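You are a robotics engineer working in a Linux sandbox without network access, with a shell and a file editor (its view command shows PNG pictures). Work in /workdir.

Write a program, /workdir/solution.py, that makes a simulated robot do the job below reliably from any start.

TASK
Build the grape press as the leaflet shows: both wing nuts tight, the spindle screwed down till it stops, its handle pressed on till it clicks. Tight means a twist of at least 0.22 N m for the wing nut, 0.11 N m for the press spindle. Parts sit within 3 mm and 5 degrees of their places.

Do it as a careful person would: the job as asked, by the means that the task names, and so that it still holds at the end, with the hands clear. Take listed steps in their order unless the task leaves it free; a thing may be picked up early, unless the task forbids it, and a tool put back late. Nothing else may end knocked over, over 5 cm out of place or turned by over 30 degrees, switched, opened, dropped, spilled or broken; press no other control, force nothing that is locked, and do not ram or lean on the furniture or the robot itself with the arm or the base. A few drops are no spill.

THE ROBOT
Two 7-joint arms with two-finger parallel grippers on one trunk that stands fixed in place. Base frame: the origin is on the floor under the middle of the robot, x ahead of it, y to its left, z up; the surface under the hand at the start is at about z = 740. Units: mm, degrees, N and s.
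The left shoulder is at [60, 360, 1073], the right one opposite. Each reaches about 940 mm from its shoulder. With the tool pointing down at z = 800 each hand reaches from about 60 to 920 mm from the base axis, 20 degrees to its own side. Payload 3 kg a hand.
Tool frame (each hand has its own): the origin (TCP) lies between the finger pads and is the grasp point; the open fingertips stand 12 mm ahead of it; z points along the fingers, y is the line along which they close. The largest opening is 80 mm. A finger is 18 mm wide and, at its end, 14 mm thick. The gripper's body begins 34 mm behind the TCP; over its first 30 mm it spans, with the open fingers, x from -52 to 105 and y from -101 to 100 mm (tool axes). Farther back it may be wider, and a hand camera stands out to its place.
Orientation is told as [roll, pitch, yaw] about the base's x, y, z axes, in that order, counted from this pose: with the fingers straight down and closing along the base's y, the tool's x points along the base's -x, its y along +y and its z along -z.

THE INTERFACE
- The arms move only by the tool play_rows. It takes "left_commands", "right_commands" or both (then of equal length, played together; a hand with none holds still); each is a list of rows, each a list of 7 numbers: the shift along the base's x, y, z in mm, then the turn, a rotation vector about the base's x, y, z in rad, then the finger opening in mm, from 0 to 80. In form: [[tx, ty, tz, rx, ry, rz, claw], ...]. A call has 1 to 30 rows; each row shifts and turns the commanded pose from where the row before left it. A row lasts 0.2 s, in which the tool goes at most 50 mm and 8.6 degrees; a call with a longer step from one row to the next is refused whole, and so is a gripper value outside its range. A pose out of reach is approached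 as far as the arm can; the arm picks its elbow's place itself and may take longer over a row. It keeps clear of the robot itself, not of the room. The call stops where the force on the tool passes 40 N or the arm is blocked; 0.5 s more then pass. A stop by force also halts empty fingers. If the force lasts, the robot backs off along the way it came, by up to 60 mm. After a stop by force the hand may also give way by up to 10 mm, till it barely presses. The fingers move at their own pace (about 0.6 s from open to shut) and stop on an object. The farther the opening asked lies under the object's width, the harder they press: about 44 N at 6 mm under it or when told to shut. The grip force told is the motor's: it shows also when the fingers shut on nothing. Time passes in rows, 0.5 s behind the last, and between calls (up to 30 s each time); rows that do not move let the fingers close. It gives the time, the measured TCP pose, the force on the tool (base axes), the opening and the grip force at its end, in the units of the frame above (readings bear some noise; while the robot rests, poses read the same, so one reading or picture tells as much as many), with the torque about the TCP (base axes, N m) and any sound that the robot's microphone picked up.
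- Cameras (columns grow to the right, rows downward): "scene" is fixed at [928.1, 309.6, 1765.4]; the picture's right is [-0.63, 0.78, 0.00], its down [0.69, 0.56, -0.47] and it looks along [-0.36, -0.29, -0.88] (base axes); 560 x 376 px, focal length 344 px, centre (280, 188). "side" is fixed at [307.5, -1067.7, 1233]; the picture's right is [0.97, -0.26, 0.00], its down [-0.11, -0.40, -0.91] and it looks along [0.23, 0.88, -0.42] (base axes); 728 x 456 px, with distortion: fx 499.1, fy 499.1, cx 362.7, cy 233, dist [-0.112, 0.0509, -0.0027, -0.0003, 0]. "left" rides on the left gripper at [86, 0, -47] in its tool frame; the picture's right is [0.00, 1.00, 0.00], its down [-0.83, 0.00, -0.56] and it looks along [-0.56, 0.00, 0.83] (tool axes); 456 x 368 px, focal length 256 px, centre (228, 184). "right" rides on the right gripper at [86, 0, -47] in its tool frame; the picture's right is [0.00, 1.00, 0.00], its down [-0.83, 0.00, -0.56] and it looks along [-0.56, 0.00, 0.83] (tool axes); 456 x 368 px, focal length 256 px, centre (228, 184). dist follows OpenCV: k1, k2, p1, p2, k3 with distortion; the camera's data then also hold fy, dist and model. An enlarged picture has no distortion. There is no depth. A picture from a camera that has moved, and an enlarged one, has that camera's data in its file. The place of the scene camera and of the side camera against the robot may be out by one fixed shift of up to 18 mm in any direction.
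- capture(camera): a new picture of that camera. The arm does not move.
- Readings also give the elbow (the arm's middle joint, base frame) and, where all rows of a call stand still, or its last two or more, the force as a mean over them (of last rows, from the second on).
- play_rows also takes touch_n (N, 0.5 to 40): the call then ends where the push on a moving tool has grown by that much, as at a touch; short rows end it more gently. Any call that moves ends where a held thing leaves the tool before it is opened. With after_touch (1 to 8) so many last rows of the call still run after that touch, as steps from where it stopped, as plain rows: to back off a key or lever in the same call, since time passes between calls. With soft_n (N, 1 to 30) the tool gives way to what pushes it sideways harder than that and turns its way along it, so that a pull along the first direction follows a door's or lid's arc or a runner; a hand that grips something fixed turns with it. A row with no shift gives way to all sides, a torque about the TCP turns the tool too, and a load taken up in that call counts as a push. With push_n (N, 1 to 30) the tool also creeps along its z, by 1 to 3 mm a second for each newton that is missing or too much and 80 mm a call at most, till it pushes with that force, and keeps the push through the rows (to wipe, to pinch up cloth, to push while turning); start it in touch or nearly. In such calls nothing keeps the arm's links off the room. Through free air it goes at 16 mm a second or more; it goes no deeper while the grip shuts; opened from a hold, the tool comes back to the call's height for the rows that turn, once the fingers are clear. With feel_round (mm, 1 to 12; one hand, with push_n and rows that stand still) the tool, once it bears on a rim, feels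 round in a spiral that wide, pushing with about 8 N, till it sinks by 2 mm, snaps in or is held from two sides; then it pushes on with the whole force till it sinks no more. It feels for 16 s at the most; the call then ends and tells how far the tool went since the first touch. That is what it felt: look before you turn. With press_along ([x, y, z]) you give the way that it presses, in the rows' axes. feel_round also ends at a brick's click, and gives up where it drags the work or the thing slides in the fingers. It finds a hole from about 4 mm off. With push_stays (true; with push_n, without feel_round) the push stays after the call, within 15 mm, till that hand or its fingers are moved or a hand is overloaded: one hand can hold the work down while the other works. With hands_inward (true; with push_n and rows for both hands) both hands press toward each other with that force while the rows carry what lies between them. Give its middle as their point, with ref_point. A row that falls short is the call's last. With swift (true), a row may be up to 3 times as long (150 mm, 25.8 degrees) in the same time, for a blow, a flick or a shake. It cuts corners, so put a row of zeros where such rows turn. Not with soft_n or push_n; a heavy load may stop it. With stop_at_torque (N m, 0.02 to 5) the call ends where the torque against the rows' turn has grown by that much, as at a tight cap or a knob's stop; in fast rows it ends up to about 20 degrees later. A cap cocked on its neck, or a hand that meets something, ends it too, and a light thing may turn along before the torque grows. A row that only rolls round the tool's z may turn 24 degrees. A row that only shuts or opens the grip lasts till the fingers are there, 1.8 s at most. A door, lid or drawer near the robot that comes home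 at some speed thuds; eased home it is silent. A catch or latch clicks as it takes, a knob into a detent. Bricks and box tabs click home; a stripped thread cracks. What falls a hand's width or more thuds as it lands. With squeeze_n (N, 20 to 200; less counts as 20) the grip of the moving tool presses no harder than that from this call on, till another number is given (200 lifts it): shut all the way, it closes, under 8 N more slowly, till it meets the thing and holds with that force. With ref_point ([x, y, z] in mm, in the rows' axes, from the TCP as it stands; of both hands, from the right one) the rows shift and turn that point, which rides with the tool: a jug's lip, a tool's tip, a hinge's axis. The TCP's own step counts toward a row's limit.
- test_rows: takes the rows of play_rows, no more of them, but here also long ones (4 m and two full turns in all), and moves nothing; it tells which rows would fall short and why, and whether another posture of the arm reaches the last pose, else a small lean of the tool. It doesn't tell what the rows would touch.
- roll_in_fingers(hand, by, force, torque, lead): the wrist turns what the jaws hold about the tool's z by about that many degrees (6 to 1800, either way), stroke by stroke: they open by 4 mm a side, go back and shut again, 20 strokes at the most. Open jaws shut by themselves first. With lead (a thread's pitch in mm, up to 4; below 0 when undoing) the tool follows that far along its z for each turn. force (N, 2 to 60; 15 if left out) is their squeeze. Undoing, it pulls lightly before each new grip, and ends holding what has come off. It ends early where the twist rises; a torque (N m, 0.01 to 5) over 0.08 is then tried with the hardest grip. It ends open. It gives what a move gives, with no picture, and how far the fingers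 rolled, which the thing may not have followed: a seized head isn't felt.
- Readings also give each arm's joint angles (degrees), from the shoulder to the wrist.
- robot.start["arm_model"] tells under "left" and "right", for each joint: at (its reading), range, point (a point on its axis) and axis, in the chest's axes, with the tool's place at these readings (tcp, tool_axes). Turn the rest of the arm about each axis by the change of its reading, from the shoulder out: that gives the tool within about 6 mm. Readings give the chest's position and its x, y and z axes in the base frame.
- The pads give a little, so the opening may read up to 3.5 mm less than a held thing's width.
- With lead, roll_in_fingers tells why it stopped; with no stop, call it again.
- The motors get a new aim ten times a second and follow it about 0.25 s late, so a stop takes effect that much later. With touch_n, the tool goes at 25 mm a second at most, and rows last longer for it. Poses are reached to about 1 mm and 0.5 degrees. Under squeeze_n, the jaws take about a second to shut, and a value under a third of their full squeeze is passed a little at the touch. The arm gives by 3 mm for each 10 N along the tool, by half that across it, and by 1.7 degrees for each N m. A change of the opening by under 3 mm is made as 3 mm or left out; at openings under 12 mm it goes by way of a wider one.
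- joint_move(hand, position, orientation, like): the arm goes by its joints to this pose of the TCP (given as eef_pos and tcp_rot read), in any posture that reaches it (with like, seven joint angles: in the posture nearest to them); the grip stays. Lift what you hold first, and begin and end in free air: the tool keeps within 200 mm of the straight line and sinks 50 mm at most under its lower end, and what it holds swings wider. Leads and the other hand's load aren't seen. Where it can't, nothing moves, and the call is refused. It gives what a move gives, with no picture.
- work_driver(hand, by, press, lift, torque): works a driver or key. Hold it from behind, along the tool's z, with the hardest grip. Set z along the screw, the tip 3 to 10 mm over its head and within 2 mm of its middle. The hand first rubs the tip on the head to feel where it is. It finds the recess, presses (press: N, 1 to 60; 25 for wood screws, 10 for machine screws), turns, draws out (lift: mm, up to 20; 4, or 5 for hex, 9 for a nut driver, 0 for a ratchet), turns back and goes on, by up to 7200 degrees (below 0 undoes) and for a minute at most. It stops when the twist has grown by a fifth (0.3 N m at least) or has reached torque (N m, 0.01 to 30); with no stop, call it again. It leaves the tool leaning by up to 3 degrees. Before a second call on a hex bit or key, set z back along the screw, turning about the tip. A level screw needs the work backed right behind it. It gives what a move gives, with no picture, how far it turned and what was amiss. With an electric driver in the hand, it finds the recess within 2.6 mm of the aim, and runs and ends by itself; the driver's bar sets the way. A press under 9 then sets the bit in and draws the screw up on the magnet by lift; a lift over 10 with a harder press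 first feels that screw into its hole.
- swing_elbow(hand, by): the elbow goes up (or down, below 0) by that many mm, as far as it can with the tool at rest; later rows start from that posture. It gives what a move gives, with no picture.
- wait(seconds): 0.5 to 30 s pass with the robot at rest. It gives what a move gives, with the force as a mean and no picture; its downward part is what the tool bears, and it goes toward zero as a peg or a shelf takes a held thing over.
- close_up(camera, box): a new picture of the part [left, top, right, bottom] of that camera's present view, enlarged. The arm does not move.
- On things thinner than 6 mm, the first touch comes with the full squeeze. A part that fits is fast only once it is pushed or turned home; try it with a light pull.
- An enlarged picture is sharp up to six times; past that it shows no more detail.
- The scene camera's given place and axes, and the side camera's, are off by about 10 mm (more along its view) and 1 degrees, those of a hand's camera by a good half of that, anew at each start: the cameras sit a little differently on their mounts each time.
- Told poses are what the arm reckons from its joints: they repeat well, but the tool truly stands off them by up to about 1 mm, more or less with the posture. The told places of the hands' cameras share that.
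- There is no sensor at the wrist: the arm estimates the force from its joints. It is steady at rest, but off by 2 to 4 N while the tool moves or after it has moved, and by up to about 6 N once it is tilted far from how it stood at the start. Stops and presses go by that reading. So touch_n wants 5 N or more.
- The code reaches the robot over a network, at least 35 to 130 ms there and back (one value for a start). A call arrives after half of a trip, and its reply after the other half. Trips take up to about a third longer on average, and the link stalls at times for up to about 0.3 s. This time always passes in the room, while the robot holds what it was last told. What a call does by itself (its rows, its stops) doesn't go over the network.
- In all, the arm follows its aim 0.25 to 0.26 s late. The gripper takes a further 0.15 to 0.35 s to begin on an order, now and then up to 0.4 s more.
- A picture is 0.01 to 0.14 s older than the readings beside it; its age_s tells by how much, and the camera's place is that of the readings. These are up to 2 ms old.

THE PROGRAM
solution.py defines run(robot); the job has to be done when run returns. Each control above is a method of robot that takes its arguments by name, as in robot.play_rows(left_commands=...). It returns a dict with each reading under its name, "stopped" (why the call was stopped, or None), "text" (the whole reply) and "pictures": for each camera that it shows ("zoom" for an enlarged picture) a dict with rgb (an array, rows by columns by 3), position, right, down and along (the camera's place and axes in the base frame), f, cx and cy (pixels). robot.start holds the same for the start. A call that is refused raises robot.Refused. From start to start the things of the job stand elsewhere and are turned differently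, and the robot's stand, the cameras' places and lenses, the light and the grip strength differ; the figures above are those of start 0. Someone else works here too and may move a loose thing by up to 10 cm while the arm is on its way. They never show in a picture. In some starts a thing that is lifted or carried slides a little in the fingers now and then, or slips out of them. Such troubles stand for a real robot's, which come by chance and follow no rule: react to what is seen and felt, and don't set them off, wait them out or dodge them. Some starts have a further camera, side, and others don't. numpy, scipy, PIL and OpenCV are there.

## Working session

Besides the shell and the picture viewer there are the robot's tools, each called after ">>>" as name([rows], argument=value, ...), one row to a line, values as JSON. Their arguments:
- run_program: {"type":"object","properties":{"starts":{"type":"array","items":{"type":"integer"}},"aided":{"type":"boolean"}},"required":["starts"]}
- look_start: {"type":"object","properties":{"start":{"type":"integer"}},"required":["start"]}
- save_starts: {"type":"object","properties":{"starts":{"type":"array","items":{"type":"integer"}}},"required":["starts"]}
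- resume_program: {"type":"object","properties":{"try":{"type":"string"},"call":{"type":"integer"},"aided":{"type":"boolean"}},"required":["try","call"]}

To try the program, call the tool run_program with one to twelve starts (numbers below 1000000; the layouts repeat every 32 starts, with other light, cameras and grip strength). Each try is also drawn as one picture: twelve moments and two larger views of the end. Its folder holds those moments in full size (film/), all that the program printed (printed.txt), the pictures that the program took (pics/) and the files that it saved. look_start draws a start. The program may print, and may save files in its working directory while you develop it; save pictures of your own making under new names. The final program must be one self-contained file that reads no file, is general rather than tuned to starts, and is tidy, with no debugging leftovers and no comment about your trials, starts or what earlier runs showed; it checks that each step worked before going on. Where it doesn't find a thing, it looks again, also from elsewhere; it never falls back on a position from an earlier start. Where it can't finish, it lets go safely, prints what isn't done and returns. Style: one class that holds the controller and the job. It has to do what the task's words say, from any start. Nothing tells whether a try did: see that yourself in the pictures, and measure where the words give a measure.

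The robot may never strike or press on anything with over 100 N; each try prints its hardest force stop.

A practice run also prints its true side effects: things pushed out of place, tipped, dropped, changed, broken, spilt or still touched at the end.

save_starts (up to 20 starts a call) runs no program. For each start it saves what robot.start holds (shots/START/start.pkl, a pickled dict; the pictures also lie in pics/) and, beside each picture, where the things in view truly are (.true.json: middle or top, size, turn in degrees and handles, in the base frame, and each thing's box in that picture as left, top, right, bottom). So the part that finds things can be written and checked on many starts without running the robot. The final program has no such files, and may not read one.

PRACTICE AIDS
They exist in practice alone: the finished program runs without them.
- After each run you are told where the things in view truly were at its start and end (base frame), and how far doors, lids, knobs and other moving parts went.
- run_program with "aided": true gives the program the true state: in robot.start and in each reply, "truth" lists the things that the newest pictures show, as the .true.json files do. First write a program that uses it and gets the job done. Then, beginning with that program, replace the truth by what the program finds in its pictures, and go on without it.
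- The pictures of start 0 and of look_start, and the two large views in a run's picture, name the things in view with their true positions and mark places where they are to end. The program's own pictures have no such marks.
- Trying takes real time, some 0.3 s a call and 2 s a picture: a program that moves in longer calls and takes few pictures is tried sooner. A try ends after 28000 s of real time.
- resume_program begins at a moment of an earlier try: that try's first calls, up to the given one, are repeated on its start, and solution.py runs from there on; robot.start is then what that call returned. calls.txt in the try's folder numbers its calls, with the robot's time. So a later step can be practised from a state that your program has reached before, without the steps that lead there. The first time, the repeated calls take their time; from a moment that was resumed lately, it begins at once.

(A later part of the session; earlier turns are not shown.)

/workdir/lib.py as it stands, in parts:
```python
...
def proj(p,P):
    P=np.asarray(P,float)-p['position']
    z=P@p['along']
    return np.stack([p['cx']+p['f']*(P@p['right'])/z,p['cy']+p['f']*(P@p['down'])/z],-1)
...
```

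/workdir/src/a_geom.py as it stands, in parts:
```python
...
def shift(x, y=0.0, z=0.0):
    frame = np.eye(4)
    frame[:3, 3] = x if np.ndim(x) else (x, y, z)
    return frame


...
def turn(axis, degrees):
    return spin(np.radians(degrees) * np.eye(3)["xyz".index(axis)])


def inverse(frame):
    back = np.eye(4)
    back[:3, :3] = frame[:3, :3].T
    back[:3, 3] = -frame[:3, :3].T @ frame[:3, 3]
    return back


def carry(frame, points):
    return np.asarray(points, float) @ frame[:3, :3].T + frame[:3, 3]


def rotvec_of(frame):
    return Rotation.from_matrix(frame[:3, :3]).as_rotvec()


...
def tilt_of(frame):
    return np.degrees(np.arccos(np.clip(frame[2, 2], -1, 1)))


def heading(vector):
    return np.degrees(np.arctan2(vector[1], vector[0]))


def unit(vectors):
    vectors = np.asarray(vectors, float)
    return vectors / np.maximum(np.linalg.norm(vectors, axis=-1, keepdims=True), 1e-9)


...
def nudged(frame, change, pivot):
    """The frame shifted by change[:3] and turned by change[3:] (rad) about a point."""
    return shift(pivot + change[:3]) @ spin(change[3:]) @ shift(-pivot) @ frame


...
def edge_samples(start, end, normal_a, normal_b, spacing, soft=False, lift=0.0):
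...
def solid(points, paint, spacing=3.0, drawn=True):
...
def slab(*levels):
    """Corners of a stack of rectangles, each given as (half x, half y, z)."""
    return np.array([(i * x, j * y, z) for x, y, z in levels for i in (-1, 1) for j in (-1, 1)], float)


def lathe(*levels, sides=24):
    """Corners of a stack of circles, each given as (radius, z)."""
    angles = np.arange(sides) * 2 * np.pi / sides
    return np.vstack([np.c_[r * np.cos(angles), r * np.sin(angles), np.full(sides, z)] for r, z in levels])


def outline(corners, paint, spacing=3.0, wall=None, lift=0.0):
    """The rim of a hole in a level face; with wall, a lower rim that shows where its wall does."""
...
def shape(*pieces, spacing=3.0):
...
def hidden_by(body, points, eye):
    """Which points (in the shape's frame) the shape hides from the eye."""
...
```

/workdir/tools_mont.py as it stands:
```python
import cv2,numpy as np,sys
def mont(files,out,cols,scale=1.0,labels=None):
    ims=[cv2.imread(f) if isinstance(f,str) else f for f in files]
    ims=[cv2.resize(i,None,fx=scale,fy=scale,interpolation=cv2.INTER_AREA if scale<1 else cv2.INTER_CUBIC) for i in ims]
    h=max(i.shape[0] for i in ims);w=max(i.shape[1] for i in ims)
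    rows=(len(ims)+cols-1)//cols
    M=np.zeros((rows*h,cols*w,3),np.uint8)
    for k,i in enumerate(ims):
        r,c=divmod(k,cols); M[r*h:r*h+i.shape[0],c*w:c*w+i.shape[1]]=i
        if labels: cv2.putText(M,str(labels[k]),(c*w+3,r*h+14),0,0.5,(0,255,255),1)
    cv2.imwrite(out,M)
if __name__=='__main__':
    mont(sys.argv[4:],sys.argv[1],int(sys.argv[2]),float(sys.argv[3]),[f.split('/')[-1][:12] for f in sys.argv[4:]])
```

View /workdir/tmp/m.png

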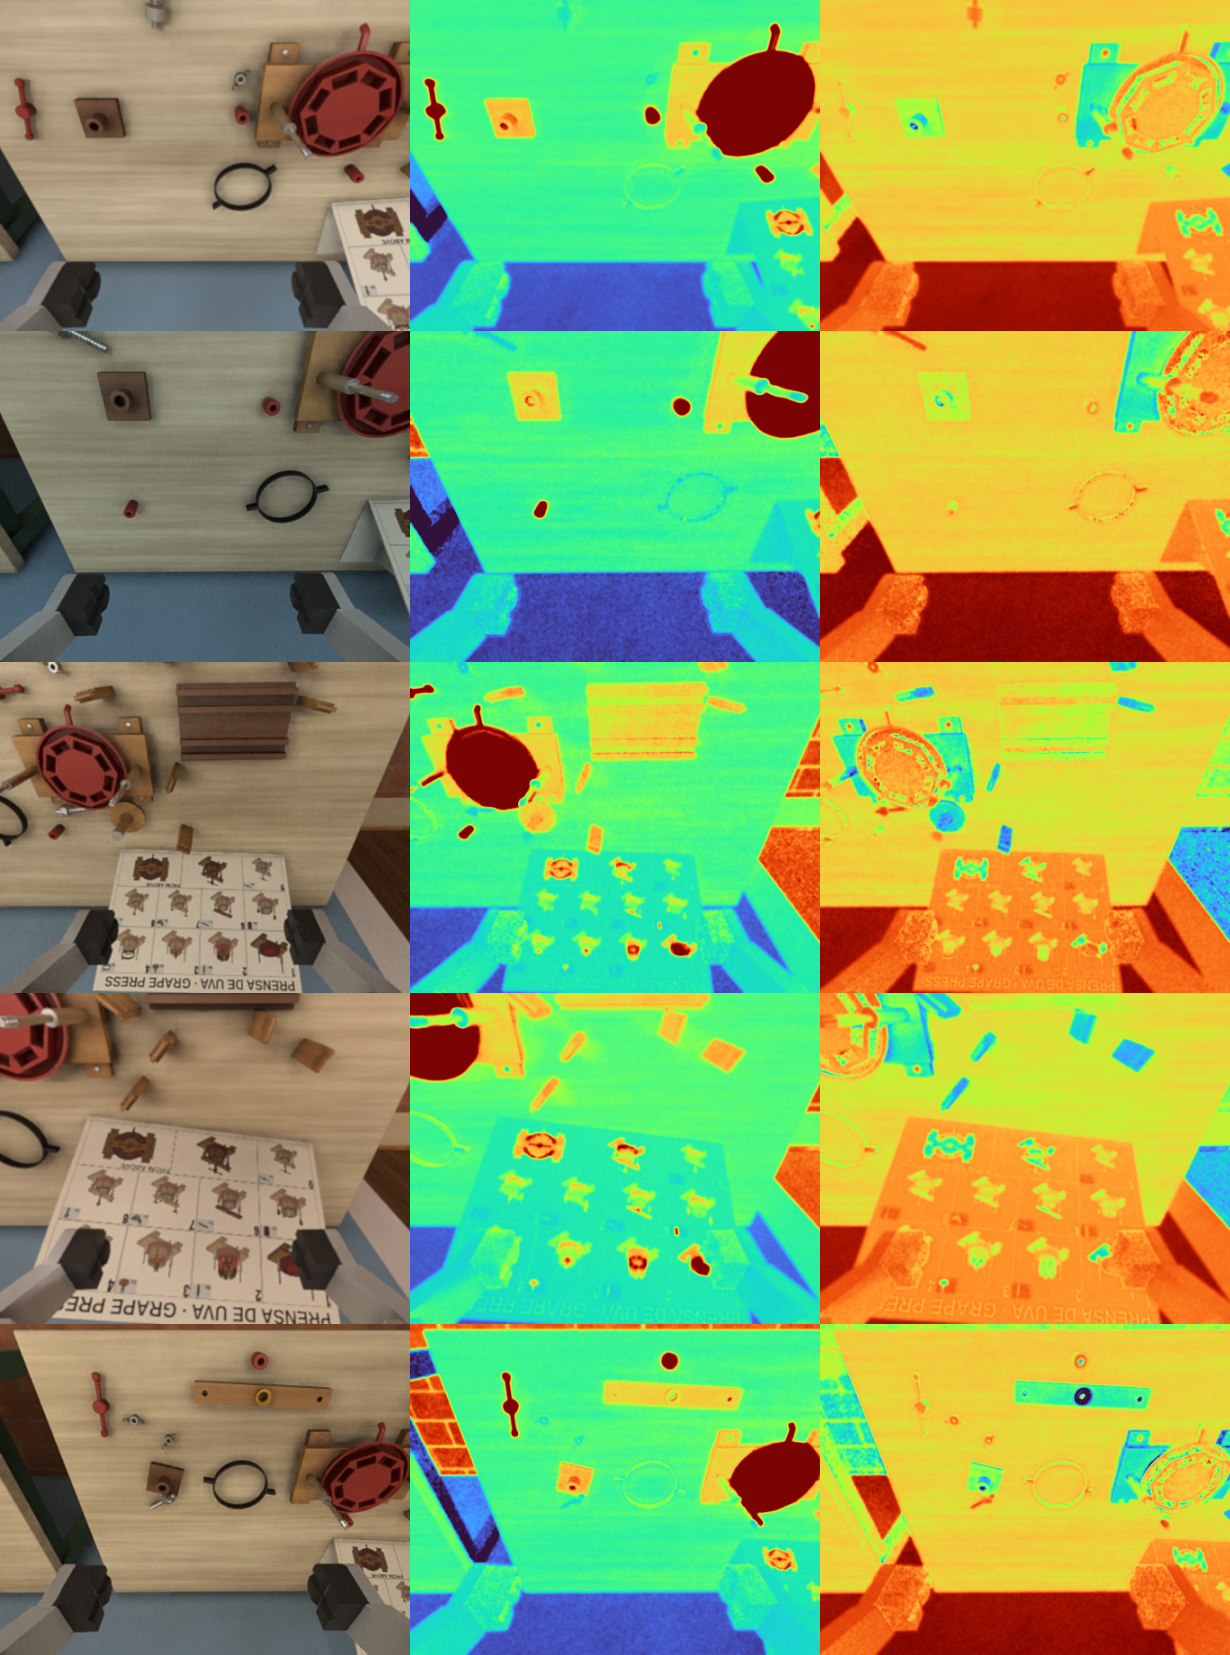

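```bash
cd /workdir; cat > src/c_vision.py <<'E'


# Pictures.  Colours are judged against the bench top, so that light and colour cast drop out.


def ramp(values, low, high):
    return np.clip((values - low) / (high - low), 0, 1)


def tones(rgb, blur):
    """Log brightness, redness and blueness of a picture."""
    log = np.log(cv2.GaussianBlur(rgb.astype(np.float32), (0, 0), blur) + 6)
    return np.dstack([log.mean(axis=2), log[..., 0] - log[..., 1], log[..., 2] - log[..., 1]])


def bench_tint(pictures):
    """Redness and blueness of the bench top: the commonest bright colour."""
    pixels = np.vstack([tones(picture["rgb"], 1.5)[::3, ::3].reshape(-1, 3) for picture in pictures])
    pixels = pixels[pixels[:, 0] > np.percentile(pixels[:, 0], 40), 1:]
    tint = np.median(pixels, axis=0)
    for width in (0.1, 0.06, 0.04, 0.04):
        tint = np.average(pixels, 0, np.exp(-((pixels - tint) ** 2).sum(axis=1) / width ** 2 / 2) + 1e-12)
    return tint.astype(np.float32)


def paint_likeness(paint, tone):
    """From 0 to 1, how well tones (relative to the bench top) agree with a kind of surface."""
    light, red, blue = tone[..., 0], tone[..., 1], tone[..., 2]
    if paint == RED:
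        return ramp(red + 0.3 * np.clip(blue, -0.3, 0.1), 0.36, 0.52)
    if paint == OAK:
        return ramp(red, 0.08, 0.18) * ramp(-blue, 0.08, 0.18) * ramp(-red, -0.7, -0.55)
    if paint == BROWN:
        return ramp(red, 0.12, 0.22) * ramp(blue, -0.28, -0.18) * ramp(-red, -0.7, -0.55) * ramp(-light, 0.1, 0.3)
    if paint == IRON:
        return ramp(-light, 0.6, 0.95) * ramp(-red, -0.22, -0.12)
    if paint == STEEL:
        return ramp(-red, -0.16, -0.08) * ramp(blue, -0.16, -0.08)
    if paint == PAPER:
        return ramp(blue - red, 0.04, 0.1) * ramp(light, -0.6, -0.4)
    return np.ones_like(light)


def make_view(picture, tint, mount):
    """A picture with its camera's frame; mount corrects the frame that the robot tells."""
    told = np.eye(4)
    told[:3] = np.column_stack([picture[key] for key in ("right", "down", "along", "position")])
    told[:3, :3] = Rotation.from_matrix(told[:3, :3]).as_matrix()
    return Item(rgb=picture["rgb"], told=told, frame=told @ mount, f=picture["f"], tint=tint, layers={},
                centre=np.array([picture["cx"], picture["cy"]]) - 0.5, size=np.array(picture["rgb"].shape[1::-1]),
                screens=[])


def layer(view, blur):
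    if blur not in view.layers:
        tone = tones(view.rgb, blur)
        view.layers[blur] = tone - np.float32([np.percentile(tone[::4, ::4, 0], 70), *view.tint])
    return view.layers[blur]


def project(view, points):
    """Pixels and depths of points."""
    local = (np.asarray(points) - view.frame[:3, 3]) @ view.frame[:3, :3]
    depth = np.maximum(local[..., 2], 1e-3)
    return view.centre + view.f * local[..., :2] / depth[..., None], depth


def on_level(view, pixels, z):
    """Where the rays through pixels meet the level z."""
    pixels = np.atleast_2d(pixels)
    rays = np.c_[(pixels - view.centre) / view.f, np.ones(len(pixels))] @ view.frame[:3, :3].T
    return view.frame[:3, 3] + rays * ((z - view.frame[2, 3]) / np.minimum(rays[:, 2:], -1e-3))


def in_picture(view, pixels, border=0):
    return ((pixels >= border) & (pixels <= view.size - 1 - border)).all(axis=-1)


def unhidden(view, points, things):
    """Which points none of the things, given as (shape, frame), hides from the camera."""
    free = np.ones(len(points), bool)
    eye = view.frame[:3, 3]
    rays = unit(points - eye)
    for body, frame in things:
        middle = carry(frame, body.middle) - eye
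        near = free & (np.linalg.norm(np.cross(rays, middle), axis=1) < body.radius)
        if near.any():
            back = inverse(frame)
            free[near] = ~hidden_by(body, carry(back, points[near]), carry(back, eye))
    return free


def visible_edges(view, body, frame, others, most):
    """The edge samples of a shape that a view shows, with their outward normals in the picture."""
    edges = body.edges
    sight = unit(carry(inverse(frame), view.frame[:3, 3]) - edges[:, :3])
    faces_a, faces_b = (edges[:, 6:9] * sight).sum(axis=1) > 0, (edges[:, 9:12] * sight).sum(axis=1) > 0
    rim = faces_a != faces_b
    points = carry(frame, edges[:, :3])
    pixels, depth = project(view, points)
    index = np.flatnonzero((rim | (faces_a & faces_b & (edges[:, 12] == 0))) & in_picture(view, pixels, 3))
    share = max(1.0, len(index) / most)
    index = index[np.arange(0, len(index), share).astype(int)]
    probes = points[index] + edges[index, 13:14] * frame[:3, 2]
    index = index[unhidden(view, probes, [(body, frame), *others, *view.screens])]
    points, pixels, depth, edges = points[index], pixels[index], depth[index], edges[index]
    along = project(view, points + 0.1 * edges[:, 3:6] @ frame[:3, :3].T)[0] - pixels
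    outward = project(view, points + 0.1 * (edges[:, 6:9] + edges[:, 9:12]) @ frame[:3, :3].T)[0] - pixels
    normals = unit(along[:, ::-1] * (1, -1))
    normals *= np.where((normals * outward).sum(axis=1) < 0, -1, 1)[:, None]
    scale = depth / view.f
    length = share * edges[:, 14] * np.minimum(np.linalg.norm(along, axis=1) * scale * 10, 1)
    return Item(points=points, pixels=pixels, normals=normals, scale=scale, rim=rim[index], paint=body.paint[index],
                length=length * np.where(rim[index], 1.0, 0.6))


def edge_candidates(view, seen, reach):
    """For each sample, the offsets (mm) and strengths of the four best edges along its normal."""
    reach_px = reach / np.median(seen.scale)
    blur = 0.9 if reach_px < 16 else 1.6 if reach_px < 40 else 3.0
    step = blur * 0.7
    steps = (np.arange(-int(reach_px / step) - 5, int(reach_px / step) + 6) * step).astype(np.float32)
    line = seen.pixels[:, None] + steps[None, :, None] * seen.normals[:, None]
    aside = seen.normals[:, None, ::-1] * (1.6 * blur, -1.6 * blur)
    tone = sum(cv2.remap(layer(view, blur), (line + k * aside).astype(np.float32), None, cv2.INTER_LINEAR,
                         borderMode=cv2.BORDER_REPLICATE) for k in (-1, 0, 1)) / 3
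    slope = np.linalg.norm((tone[:, 2:] - tone[:, :-2]) * (1, 1.4, 1.4), axis=2)
    before, peak, after = slope[:, 2:-4], slope[:, 3:-3], slope[:, 4:-2]
    inner = np.ones_like(peak)
    for paint in np.unique(seen.paint):
        rows = seen.paint == paint
        inner[rows] = paint_likeness(paint, tone[rows, 1:-7])
    strength = np.where((peak > before) & (peak >= after), inner * peak ** 2 / (peak ** 2 + 0.05 ** 2), 0)
    offset = steps[4:-4] + step * np.clip((after - before) / (2 * (2 * peak - before - after) + 1e-9), -0.5, 0.5)
    best = np.argsort(-strength, axis=1)[:, :4]
    return np.take_along_axis(offset, best, 1) * seen.scale[:, None], np.take_along_axis(strength, best, 1)


def edge_evidence(views, body, frame, reach, others, pivot, most=500):
    """Edge candidates of all views, and how each sample's offset follows a change of the
    thing's frame (six columns) and of the camera's mount (six more)."""
    parts = []
    for view in views:
        seen = visible_edges(view, body, frame, others, most)
        if len(seen.points) < 3:
            continue
        local = carry(inverse(view.frame), seen.points)
        pull = np.c_[seen.normals, -(seen.normals * local[:, :2]).sum(axis=1) / local[:, 2]]
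        world = pull @ view.frame[:3, :3].T
        rates = np.c_[world, np.cross(seen.points - pivot, world), -pull, -np.cross(local, pull)]
        parts.append((*edge_candidates(view, seen, reach), rates, seen.length, seen.scale))
    if not parts:
        return None
    return Item(**dict(zip(("offsets", "strengths", "rates", "length", "scale"), map(np.concatenate, zip(*parts)))))


def agreement(evidence, moved, width):
    """Share of the edge length that has an edge of the picture close by."""
    widths = np.hypot(width, 0.6 * evidence.scale)[:, None]
    match = evidence.strengths * np.exp(-((evidence.offsets - moved[..., None]) / widths) ** 2 / 2)
    return match.max(axis=-1) @ evidence.length / evidence.length.sum()


def fit(views, body, frame, freedom, reach, others=(), pivot=None, mount_freedom=None):
    """Lays a shape's edges on the pictures' edges.  The rows of freedom are the motions that are
    allowed, each of its likely size.  Gives the frame, the agreement and the edge length seen."""
    pivot = carry(frame, body.middle) if pivot is None else pivot
    basis = np.c_[freedom, np.zeros((len(freedom), 6))]
    if mount_freedom is not None:
        basis = np.r_[basis, np.c_[np.zeros((6, 6)), np.diag(mount_freedom)]]
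    cameras = [view.frame for view in views]
    state, now, dice = np.zeros(len(basis)), frame, np.random.default_rng(0)
    stages = [reach * 0.5 ** k for k in range(6) if reach * 0.5 ** k > 1.6] + [1.4, 1.2]
    for stage, span in enumerate(stages):
        evidence = edge_evidence(views, body, now, span, others, pivot + state @ basis[:, :3])
        if evidence is None:
            return Item(frame=frame, score=0.0, length=0.0)
        rates = evidence.rates @ basis.T
        weight = evidence.length / 10 / (0.3 ** 2 + (0.5 * evidence.scale) ** 2)
        step = np.zeros(len(basis))
        if stage == 0 and span > 2.5:
            few = slice(None, None, len(rates) // 300 + 1)
            sample = Item(**{key: value[few] for key, value in vars(evidence).items()})
            for spread, width in ((1.0, 0.25 * span), (0.35, 0.15 * span)):
                trials = step + np.r_[np.zeros((1, len(basis))), spread * dice.normal(size=(400, len(basis)))]
                step = trials[np.argmax(agreement(sample, trials @ rates[few].T, width) - 0.004 * (trials ** 2).sum(axis=1))]
        for width in np.array([0.3, 0.25, 0.2, 0.2]) * span:
            misses = evidence.offsets - (rates @ step)[:, None]
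            match = evidence.strengths * np.exp(-(misses / np.hypot(width, 0.6 * evidence.scale)[:, None]) ** 2 / 2)
            match *= (weight / (match.sum(axis=1) + 0.25))[:, None]
            normal = rates.T @ (rates * match.sum(axis=1)[:, None]) + np.eye(len(basis))
            step = np.linalg.solve(normal, rates.T @ (match * evidence.offsets).sum(axis=1) - state)
        state = state + step
        change = state @ basis
        now = nudged(frame, change[:6], pivot)
        for view, camera in zip(views, cameras):
            view.frame = nudged(camera, np.r_[camera[:3, :3] @ change[6:9], camera[:3, :3] @ change[9:]], camera[:3, 3])
    return Item(frame=now, score=agreement(evidence, rates @ step, 0.5), length=evidence.length.sum())


def freedom(slide, lift, swivel, lean, axes=np.eye(4)):
    """Likely motions along x and y, along z, about z and about x and y of the axes (mm, degrees)."""
    sizes = np.r_[np.broadcast_to(slide, 2), lift, np.radians(np.broadcast_to(lean, 2)), np.radians(swivel)]
    return (np.kron(np.eye(2), axes[:3, :3].T) * sizes[:, None])[sizes > 0]
E
cat > dev.py <<'E'
"""development helpers: builds press.py from src/, overlays, ortho pictures"""
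import glob,os,sys,pickle,importlib
import numpy as np,cv2
def build(out='/workdir/press.py'):
    s=''.join(open(f).read() for f in sorted(glob.glob('/workdir/src/*.py')))
    if not os.path.exists(out) or open(out).read()!=s: open(out,'w').write(s)
    return s
build()
sys.path.insert(0,'/workdir')
import press as P
from tools_mont import mont
def overlay(view,things,others=(),scale=2,color=(0,255,0),img=None):
    im=cv2.resize(view.rgb[...,::-1],None,fx=scale,fy=scale,interpolation=cv2.INTER_CUBIC) if img is None else img
    for body,frame in things:
        s=P.visible_edges(view,body,frame,others,3000)
        for p,r in zip(s.pixels,s.rim):
            cv2.circle(im,tuple(np.round(((p+.5)*scale-.5)*8).astype(int).tolist()),6,color if r else (255,255,0),-1,cv2.LINE_AA,3)
    return im
def ortho(view,frame,half,res=0.25,grid=10):
    """picture on the xy plane of frame; x right, y up"""
    hx,hy=np.broadcast_to(half,2)
    X,Y=np.meshgrid(np.arange(-hx,hx+res/2,res),np.arange(hy,-hy-res/2,-res))
    uv,_=P.project(view,P.carry(frame,np.dstack([X,Y,0*X])))
    im=cv2.remap(view.rgb[...,::-1],uv.astype(np.float32),None,cv2.INTER_CUBIC).copy()
    o=im.copy()
    for x in np.arange(-(hx//grid)*grid,hx+1,grid):
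        c=int(round((x+hx)/res)); cv2.line(o,(c,0),(c,im.shape[0]),(255,255,0),1); cv2.putText(im,str(int(x)),(c+2,12),0,.35,(0,255,255),1)
    for y in np.arange(-(hy//grid)*grid,hy+1,grid):
        c=int(round((hy-y)/res)); cv2.line(o,(0,c),(im.shape[1],c),(255,255,0),1); cv2.putText(im,str(int(y)),(2,c-2),0,.35,(0,255,255),1)
    return cv2.addWeighted(im,.75,o,.25,0)
def show(T):
    return '(%.1f %.1f %.1f y%.1f t%.1f)'%(*T[:3,3],P.heading(T[:3,0]) if P.tilt_of(T)<45 else P.heading(T[:3,2]),P.tilt_of(T))
E
cat > src/b_shapes.py <<'E'


OAK, BROWN, RED, IRON, STEEL, PAPER, ANY = range(7)
E
cat > tmp/cal1.py <<'E'
import sys; sys.path.insert(0,'/workdir')
from dev import *
from press import *
D=pickle.load(open('/workdir/tmp/calib7.pkl','rb'))
# self-calibration from feature matches on full pictures
from scipy.optimize import least_squares
for h in('left','right'):
    pics=[d for d in D if d['hand']==h and d['tag'].endswith('_full')]
    tint=bench_tint(pics); print(h,tint,len(pics))
    V=[make_view(d,tint,np.eye(4)) for d in D if d['hand']==h and (d['tag']=='base' or d['tag'].endswith('_full'))]
    sift=cv2.SIFT_create(contrastThreshold=0.02); F=[sift.detectAndCompute(cv2.cvtColor(v.rgb,cv2.COLOR_RGB2GRAY),None) for v in V]
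    M=[]
    for i in range(len(V)):
        for j in range(i):
            if np.linalg.norm(V[i].frame[:3,3]-V[j].frame[:3,3])<60: continue
            if len(F[i][0])<5 or len(F[j][0])<5: continue
            for m,n in cv2.BFMatcher().knnMatch(F[i][1],F[j][1],k=2):
                if m.distance<.6*n.distance:
                    a=np.r_[(np.array(F[i][0][m.queryIdx].pt)-.25-V[i].centre)/V[i].f,1]; b=np.r_[(np.array(F[j][0][m.trainIdx].pt)-.25-V[j].centre)/V[j].f,1]
                    M.append((i,j,*a,*b))
    M=np.array(M); I,J=M[:,0].astype(int),M[:,1].astype(int); T=np.array([v.told for v in V])
    def res(x):
        C=T@nudged(np.eye(4),x*[1,1,1,.002,.002,.002],np.zeros(3))
        a=np.einsum('nij,nj->ni',C[I,:3,:3],M[:,2:5]); b=np.einsum('nij,nj->ni',C[J,:3,:3],M[:,5:8])
        return (unit(np.cross(a,b))*(C[I,:3,3]-C[J,:3,3])).sum(1)
    x=np.zeros(6)
    for s in(3,1,.5): x=least_squares(res,x,loss='cauchy',f_scale=s).x
    print(len(M),(abs(res(x))<1).sum(),np.round(x[:3],2),np.round(np.degrees(x[3:]*.002),2))
    pickle.dump((tint,nudged(np.eye(4),x*[1,1,1,.002,.002,.002],np.zeros(3))),open(f'/workdir/tmp/mount7_{h}.pkl','wb'))
E
python3 tmp/cal1.py
```

```text
left [ 0.11174957 -0.24292137] 24
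16550 3579 [ 0.13 -2.97  0.96] [-0.1  -0.32  0.43]
right [ 0.13732147 -0.24912222] 33
13552 1651 [-1.56 -1.98 -7.96] [-0.17  0.29 -0.29]
```

```bash
cd /workdir; cat > tmp/load7.py <<'E'
import sys; sys.path.insert(0,'/workdir')
from dev import *
from press import *
D=pickle.load(open('/workdir/tmp/calib7.pkl','rb'))
MT={h:pickle.load(open(f'/workdir/tmp/mount7_{h}.pkl','rb')) for h in('left','right')}
def views(tag,h=None):
    out=[]
    for d in D:
        if d['tag']==tag and h in(None,d['hand']):
            v=make_view(d,*MT[d['hand']]); v.hand=d['hand']; out.append(v)
    return out
def facing(v,p):
    """upright plane through p that faces the view"""
    return shift(p)@turn('z',heading(np.array(p)-v.frame[:3,3])-90)@turn('x',90)
E
cat > tmp/m1.py <<'E'
from load7 import *
V=views('base','left')
from scipy.optimize import minimize
# plane-sweep: height at which two views agree for a patch
def best_z(xy,half,zs,vs):
    out=[]
    for z in zs:
        g=[]
        for v in vs:
            X,Y=np.meshgrid(np.arange(-half,half,.5),np.arange(-half,half,.5))
            uv,_=project(v,np.dstack([X+xy[0],Y+xy[1],0*X+z]))
            a=cv2.remap(layer(v,.9)[...,0],uv.astype(np.float32),None,1); a=np.hypot(*np.gradient(a)); g.append((a-a.mean())/a.std())
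        out.append((np.mean(g,0)**2).mean())
    return zs[int(np.argmax(out))],max(out)
print(best_z((515,75),62,np.arange(780,815,.5),V[0::4]))
z=best_z((515,75),62,np.arange(780,815,.5),V[0::4])[0]
a=ortho(V[24],shift(515,75,z),(130,125),.33)
b=ortho(V[16],shift(515,75,740)@turn('z',-90)@turn('x',90)@shift(0,100,0),(130,125),.33)
mont([a,b],'/workdir/tmp/m.png',2)
E
cd tmp; python3 m1.py
```

```text
(np.float64(804.0), np.float32(0.51159835))
```

View /workdir/tmp/m.png

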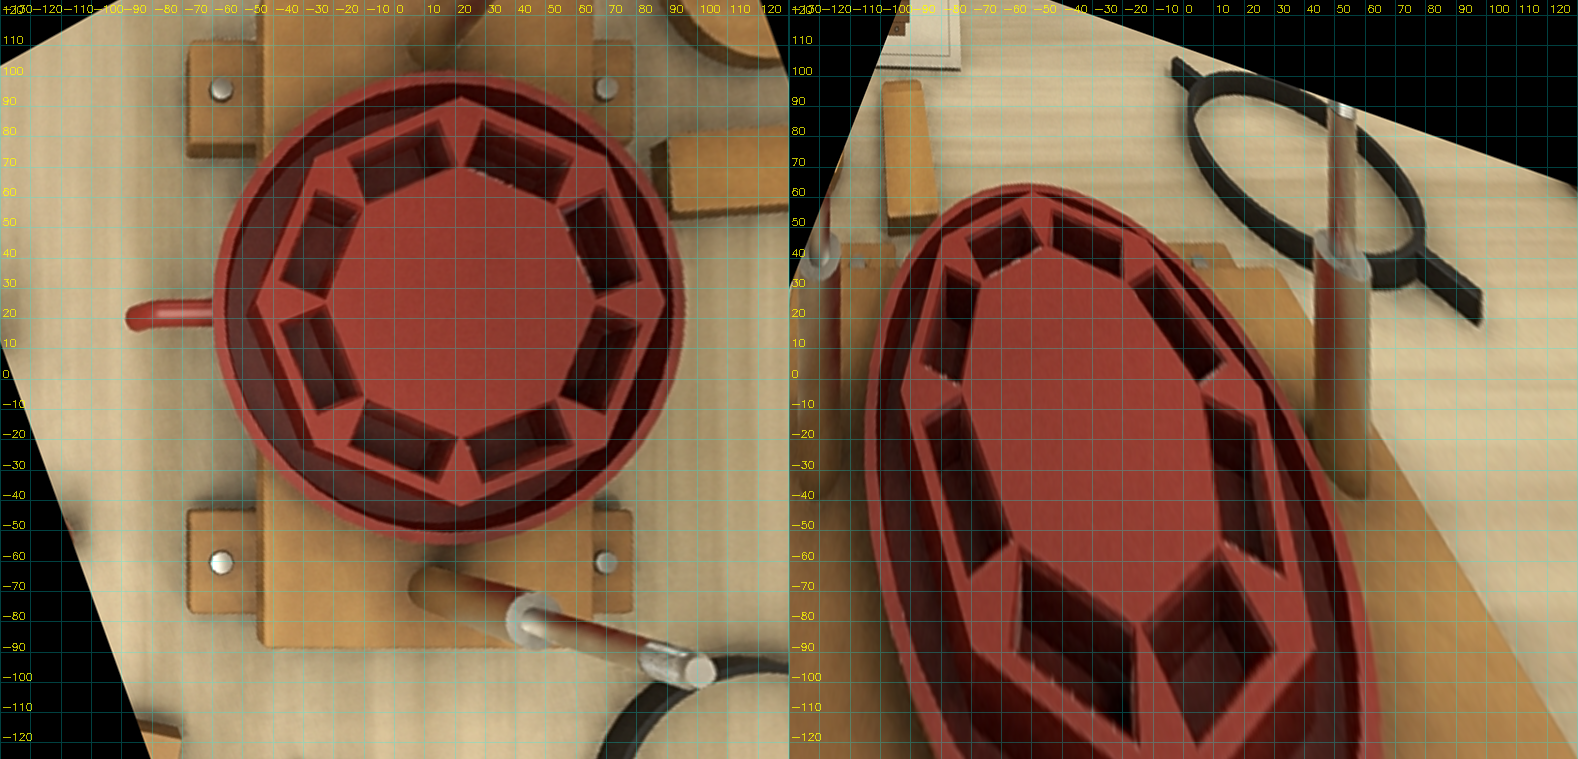

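```bash
cd /workdir/tmp; cat > m1.py <<'E'
from load7 import *
V=views('base','left'); F=views('base_full','left')
a=ortho(V[24],shift(537,101,774),(100,125),.33)
b=ortho(F[5],shift(537,101,740)@turn('z',-90)@turn('x',90)@shift(0,110,0),(120,125),.33)
c=ortho(V[7],facing(V[7],(537,5,900)),(30,70),.186,5)
mont([a,b,c],'/workdir/tmp/m.png',3)
ims=[]
for tag,p,half,k in (('stave',(615,340,787),(25,55),1),('ram',(680,246,780),(50,55),1),('stand',(625,-305,760),(50,55),2)):
    v=views(tag)[k]; ims.append(ortho(v,facing(v,p),half,.18))
cv2.imwrite('/workdir/tmp/m2.png',np.hstack(ims))
E
python3 m1.py
```

```text
(no output)
```

View /workdir/tmp/m.png

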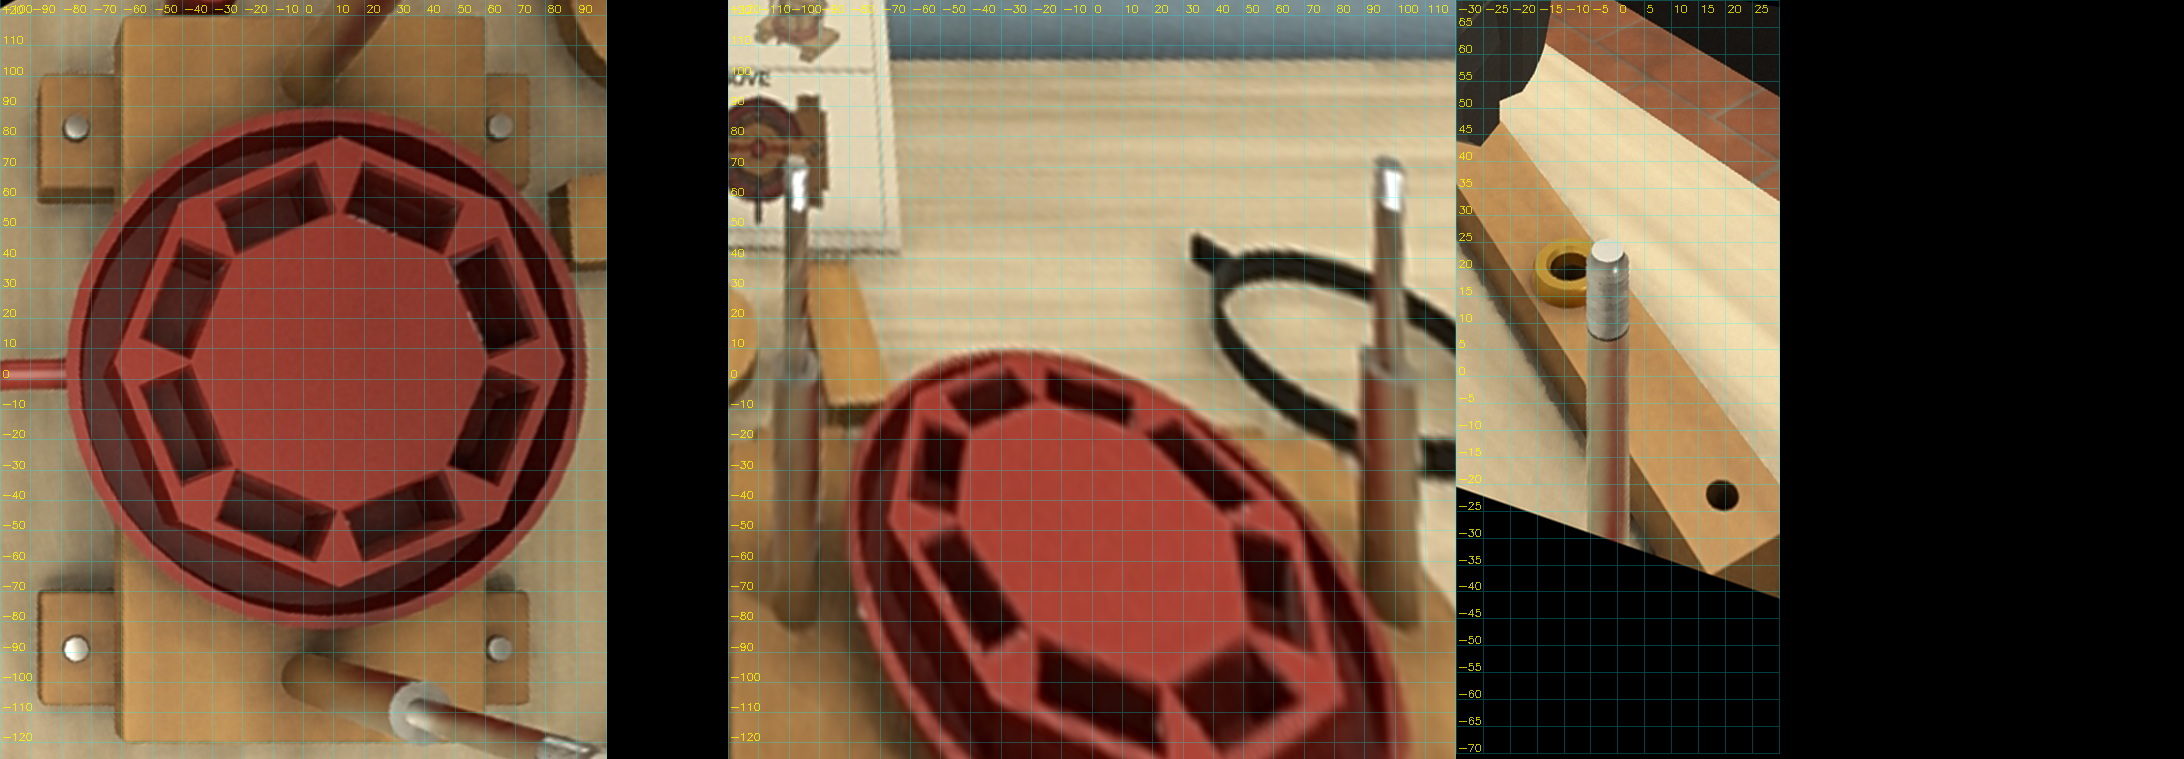

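View /workdir/tmp/m2.png

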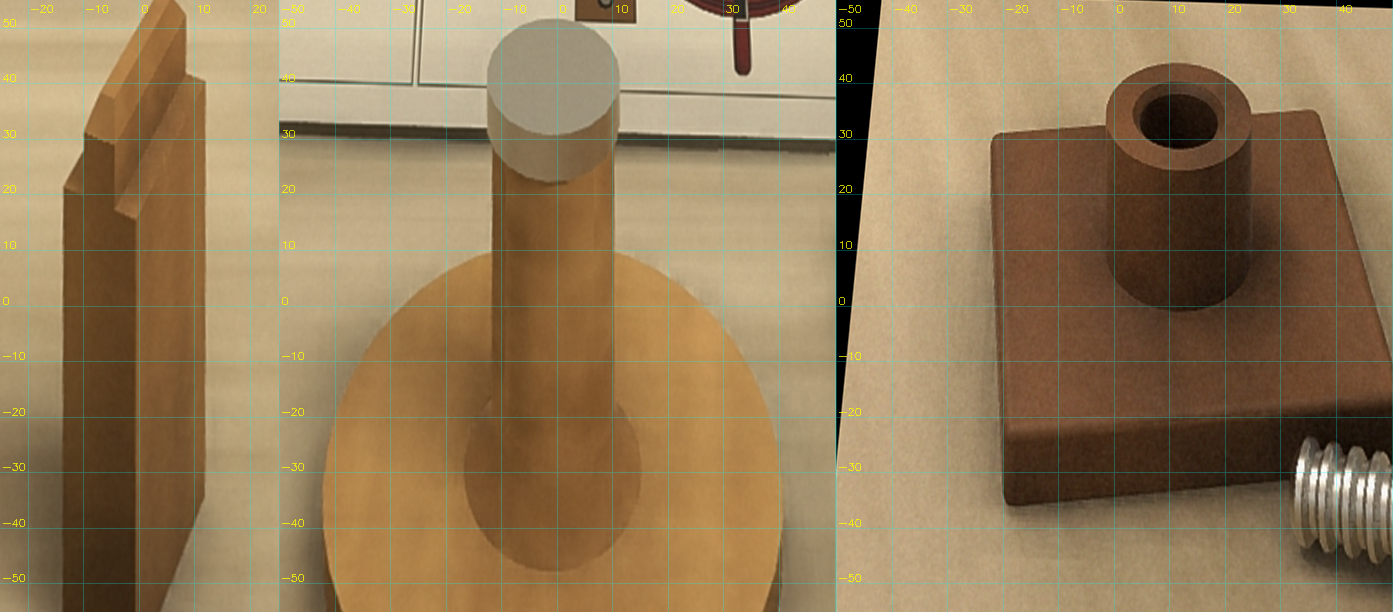

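```bash
cd /workdir/tmp; cat > shapefit.py <<'E'
from load7 import *
import press, json, time
press.skin=lambda p,s:np.zeros((1,3))
def M_base(q):
    p=[solid(slab((q['bx'],q['by'],q['fz']),(q['bx'],q['by'],q['bz'])),OAK,5)]
    for s in(-1,1):
        p+=[solid(slab((q['fx'],q['fw'],0),(q['fx'],q['fw'],q['fz']))+(0,s*q['fy'],0),OAK,5),
            solid(lathe((q['r1'],q['bz']),(q['r1'],q['z1']))+(0,s*q['ry'],0),ANY),
            solid(lathe((q['r2'],q['z1']),(q['r2'],q['z2']-1.3),(q['r2']-1.2,q['z2']))+(0,s*q['ry'],0),ANY,2)]
    p+=[solid(lathe((70,q['bz']),(q['pr'],q['pz']-10),sides=48),RED,drawn=False),
        outline(lathe((q['pr'],q['pz']),sides=64),RED,5),outline(lathe((q['pi'],q['pz']),sides=64),RED,5),
        solid(lathe((q['or'],q['pz']-10),(q['or'],q['oz']),sides=8),RED,drawn=False),outline(lathe((q['or'],q['oz']),sides=8),RED)]
    for k in range(8):
        p.append(outline(carry(turn('z',22.5+45*k)@shift(q['sr'],0,0),[(-q['sx'],-q['sy'],q['oz']),(q['sx'],-q['sy'],q['oz']),(q['sx'],q['sy'],q['oz']),(-q['sx'],q['sy'],q['oz'])]),RED))
    return shape(*p)
Q=dict(base=dict(bx=61,by=120,bz=34,fz=16,fx=85,fw=20,fy=90,r1=8,z1=112,r2=4,z2=181,ry=98,pr=78,pi=74,pz=52,oz=64,sr=50,sx=9.5,sy=17.5),
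 stave=dict(w=15,t=7,c=1.5,zs=77,tt=3,zt=90,tw=12,t2=1.5,h=95),
 ram=dict(r=41,zd=10,c=1.5,rc=16,zc=18,rs=11,zk=74,rk=12,h=82),
 sleeve=dict(r=11.5,c=1,h=36,ri=4.5,ro=5.8,cd=1.2),
 hoop=dict(ro=60,ri=55,h=16,lw=4,ll=82,lz0=0,lz1=16),
 beam=dict(l=116,w=17,h=18,hx=98,hr=4.7,br=12,bh=24,bi=8),
 nut=dict(r0=9,r1=7.5,h=12,ri=4.2,t=2,x1=13,z1=5,x2=19,z2=12,z3=18,x4=15,z4=21,x5=11,z5=18),
 spindle=dict(r=6.8,z1=56,rc=13.5,z2=73,rp=5,h=86),
 handle=dict(r=12,h=20,c=1.5,zb=10,rb=4,x0=42,x1=45,x2=52,x3=55,rk=7),
 stand=dict(w=32,h=12,r=13,z=36,ri=7.5,ro=9,cd=1.5),
 rack=dict(l=98,w=62,h=12,y1=27,y2=53,rw=5,rh=30,rl=98))
Q['base']['or']=68
def M_stave(q): return shape(solid(slab((q['w']-q['c'],q['t']-q['c'],0),(q['w'],q['t'],q['c']),(q['w'],q['t'],q['zs'])),OAK,2),solid(slab((q['w'],q['tt'],q['zs']),(q['w'],q['tt'],q['zt']),(q['tw'],q['t2'],q['h'])),OAK,2))
def M_ram(q): return shape(solid(lathe((q['r']-q['c'],0),(q['r'],q['c']),(q['r'],q['zd']),sides=40),OAK),solid(lathe((q['rc'],q['zd']),(q['rs'],q['zc'])),OAK),solid(lathe((q['rs'],q['zc']),(q['rs'],q['zk'])),OAK),solid(lathe((q['rk'],q['zk']),(q['rk'],q['h'])),STEEL))
def M_sleeve(q): return shape(solid(lathe((q['r']-q['c'],0),(q['r'],q['c']),(q['r'],q['h']-q['c']),(q['r']-q['c'],q['h'])),RED,2),outline(lathe((q['ro'],q['h'])),RED),outline(lathe((q['ri'],q['h']-q['cd'])),RED,wall=.5,lift=q['cd']))
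def M_hoop(q):
    p=[solid(carry(turn('z',10*k),[(r*np.cos(a),r*np.sin(a),z) for r in(q['ri'],q['ro']) for a in np.radians([-5,5]) for z in(0,q['h'])]),IRON,drawn=False) for k in range(36)]
    for r,s in((q['ro'],1),(q['ri'],-1)):
        for z,up in((0,-1),(q['h'],1)):
            c=lathe((r,z),sides=96)
            p.append(Item(corners=None,paint=IRON,edges=np.vstack([edge_samples(a,b,(0,0,up),s*(a+b)*(1,1,0),4) for a,b in zip(c,np.roll(c,-1,0))])))
    for s in(-1,1): p.append(solid(slab((q['lw'],(q['ll']-58)/2,q['lz0']),(q['lw'],(q['ll']-58)/2,q['lz1']))+(0,s*(q['ll']+58)/2,0),IRON,2))
    return shape(*p)
def M_beam(q): return shape(solid(slab((q['l'],q['w'],0),(q['l'],q['w'],q['h'])),OAK),solid(lathe((q['br'],q['h']),(q['br'],q['bh'])),ANY),outline(lathe((q['bi'],q['bh'])),ANY),*[outline(lathe((q['hr'],q['h']))+(s*q['hx'],0,0),ANY) for s in(-1,1)])
def M_nut(q):
    w=[(7,1.5),(q['x1'],q['z1']),(q['x2'],q['z2']),(q['x2'],q['z3']),(q['x4'],q['z4']),(q['x5'],q['z5']),(6.5,11)]
    return shape(solid(lathe((q['r0'],0),(q['r1'],q['h'])),STEEL,1.5),outline(lathe((q['ri'],q['h'])),STEEL),*[solid([(s*x,y*q['t'],z) for x,z in w for y in(-1,1)],STEEL,1.5) for s in(-1,1)])
def M_spindle(q): return shape(solid(lathe((q['r'],0),(q['r'],q['z1'])),STEEL,2),solid(lathe((q['rc'],q['z1']),(q['rc'],q['z2'])),STEEL,2),solid(lathe((q['rp'],q['z2']),(q['rp'],q['h'])),STEEL,2))
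def M_handle(q):
    A=lambda s:shift(0,0,q['zb'])@turn('y',90*s)
    return shape(solid(lathe((q['r'],0),(q['r'],q['h']-q['c']),(q['r']-q['c'],q['h'])),RED,2),*[solid(carry(A(s),lathe((q['rb'],10),(q['rb'],q['x0']))),RED,2) for s in(-1,1)],*[solid(carry(A(s),lathe((q['rb'],q['x0']),(q['rk'],q['x1']),(q['rk'],q['x2']),(q['rb'],q['x3']))),RED,2) for s in(-1,1)])
def M_stand(q): return shape(solid(slab((q['w'],q['w'],0),(q['w'],q['w'],q['h'])),BROWN),solid(lathe((q['r'],q['h']),(q['r'],q['z'])),BROWN,2),outline(lathe((q['ro'],q['z'])),BROWN),outline(lathe((q['ri'],q['z']-q['cd'])),BROWN,wall=.5,lift=q['cd']))
def M_rack(q): return shape(solid(slab((q['l'],q['w'],0),(q['l'],q['w'],q['h'])),BROWN,5),*[solid(slab((q['rl'],q['rw'],q['h']),(q['rl'],q['rw'],q['rh']))+(0,s*y,0),BROWN,5) for s in(-1,1) for y in(q['y1'],q['y2'])])
T0=dict(base=shift(537,101,740),stave=shift(615,340,740)@turn('z',154),ram=shift(680,246,740),sleeve=shift(507,234,740),hoop=shift(674,-89,740)@turn('z',117),beam=shift(410,-168,740)@turn('z',-101),
 nut=shift(501,-93,740)@turn('z',124),spindle=shift(682,-359,751)@turn('z',-60)@turn('y',84)@shift(0,0,-43),handle=shift(380,-365,740)@turn('z',-3),stand=shift(636,-305,740)@turn('z',-10),rack=shift(475,400,740)@turn('z',90))
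def tune(name,Vs,sweeps=((2,.8),(1,.5),(.5,.35),(.3,.3)),fixed=()):
    q=Q[name]; M=globals()['M_'+name]; T=T0[name]
    fr=freedom(3,.3,3,3 if name=='spindle' else 0)
    T=fit(Vs,M(q),T,freedom(8,.3,5,0),14).frame
    for d,w in sweeps:
        if name=='base':
            for h in('left','right'):
                vs=[v for v in Vs if v.hand==h]
                r=fit(vs,M(q),T,freedom(1,.5,.5,0),3,mount_freedom=[2,2,2,.005,.005,.005]); m=inverse(vs[0].told)@vs[0].frame
                print(h,show(r.frame),round(r.score,3),np.round(m[:3,3],2),np.round(np.degrees(rotvec_of(m)),2)); MT[h]=(MT[h][0],m)
        r=fit(Vs,M(q),T,fr,3); T=r.frame
        for k in q:
            if k in fixed: continue
            sc=[]; c=[q[k]+x*d for x in(-1,-.5,0,.5,1)]
            for x in c:
                try:
                    e=edge_evidence(Vs,M({**q,k:x}),T,2,(),T[:3,3],3000); sc.append(agreement(e,np.zeros(len(e.length)),w))
                except Exception: sc.append(0)
            q[k]=round(c[int(np.argmax(sc))],2)
    print(name,show(T),round(r.score,3),q,flush=True); T0[name]=T
    return [overlay(v,[(M(q),T)],scale=1.3) for v in Vs]
if __name__=='__main__':
    ims=[]
    for n in sys.argv[1:]:
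        if n=='base':
            Vs=views('base')[:-8]; Vs=Vs[0::4]; o=tune(n,Vs); ims+=o[::3]
            for h in MT: pickle.dump(MT[h],open(f'/workdir/tmp/mount7_{h}.pkl','wb'))
        else: ims+=tune(n,views(n)[:3 if n=='stave' else 4])[1:3]
    mont(ims,'/workdir/tmp/m.png',3)
E
time python3 shapefit.py base
```

```text
Traceback (most recent call last):
  File "/workdir/tmp/shapefit.py", line 76, in <module>
    Vs=views('base')[:-8]; Vs=Vs[0::4]; o=tune(n,Vs); ims+=o[::3]
                                          ~~~~^^^^^^
  File "/workdir/tmp/shapefit.py", line 54, in tune
    T=fit(Vs,M(q),T,freedom(8,.3,5,0),14).frame
      ~~~^^^^^^^^^^^^^^^^^^^^^^^^^^^^^^^^
  File "/workdir/press.py", line 337, in fit
    evidence = edge_evidence(views, body, now, span, others, pivot + state @ basis[:, :3])
  File "/workdir/press.py", line 306, in edge_evidence
    seen = visible_edges(view, body, frame, others, most)
  File "/workdir/press.py", line 265, in visible_edges
    index = index[np.arange(0, len(index), share).astype(int)]
            ~~~~~^^^^^^^^^^^^^^^^^^^^^^^^^^^^^^^^^^^^^^^^^^^^^
IndexError: index 1400 is out of bounds for axis 0 with size 1400

real	0m0.637s
user	0m0.623s
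sys	0m0.129s
```

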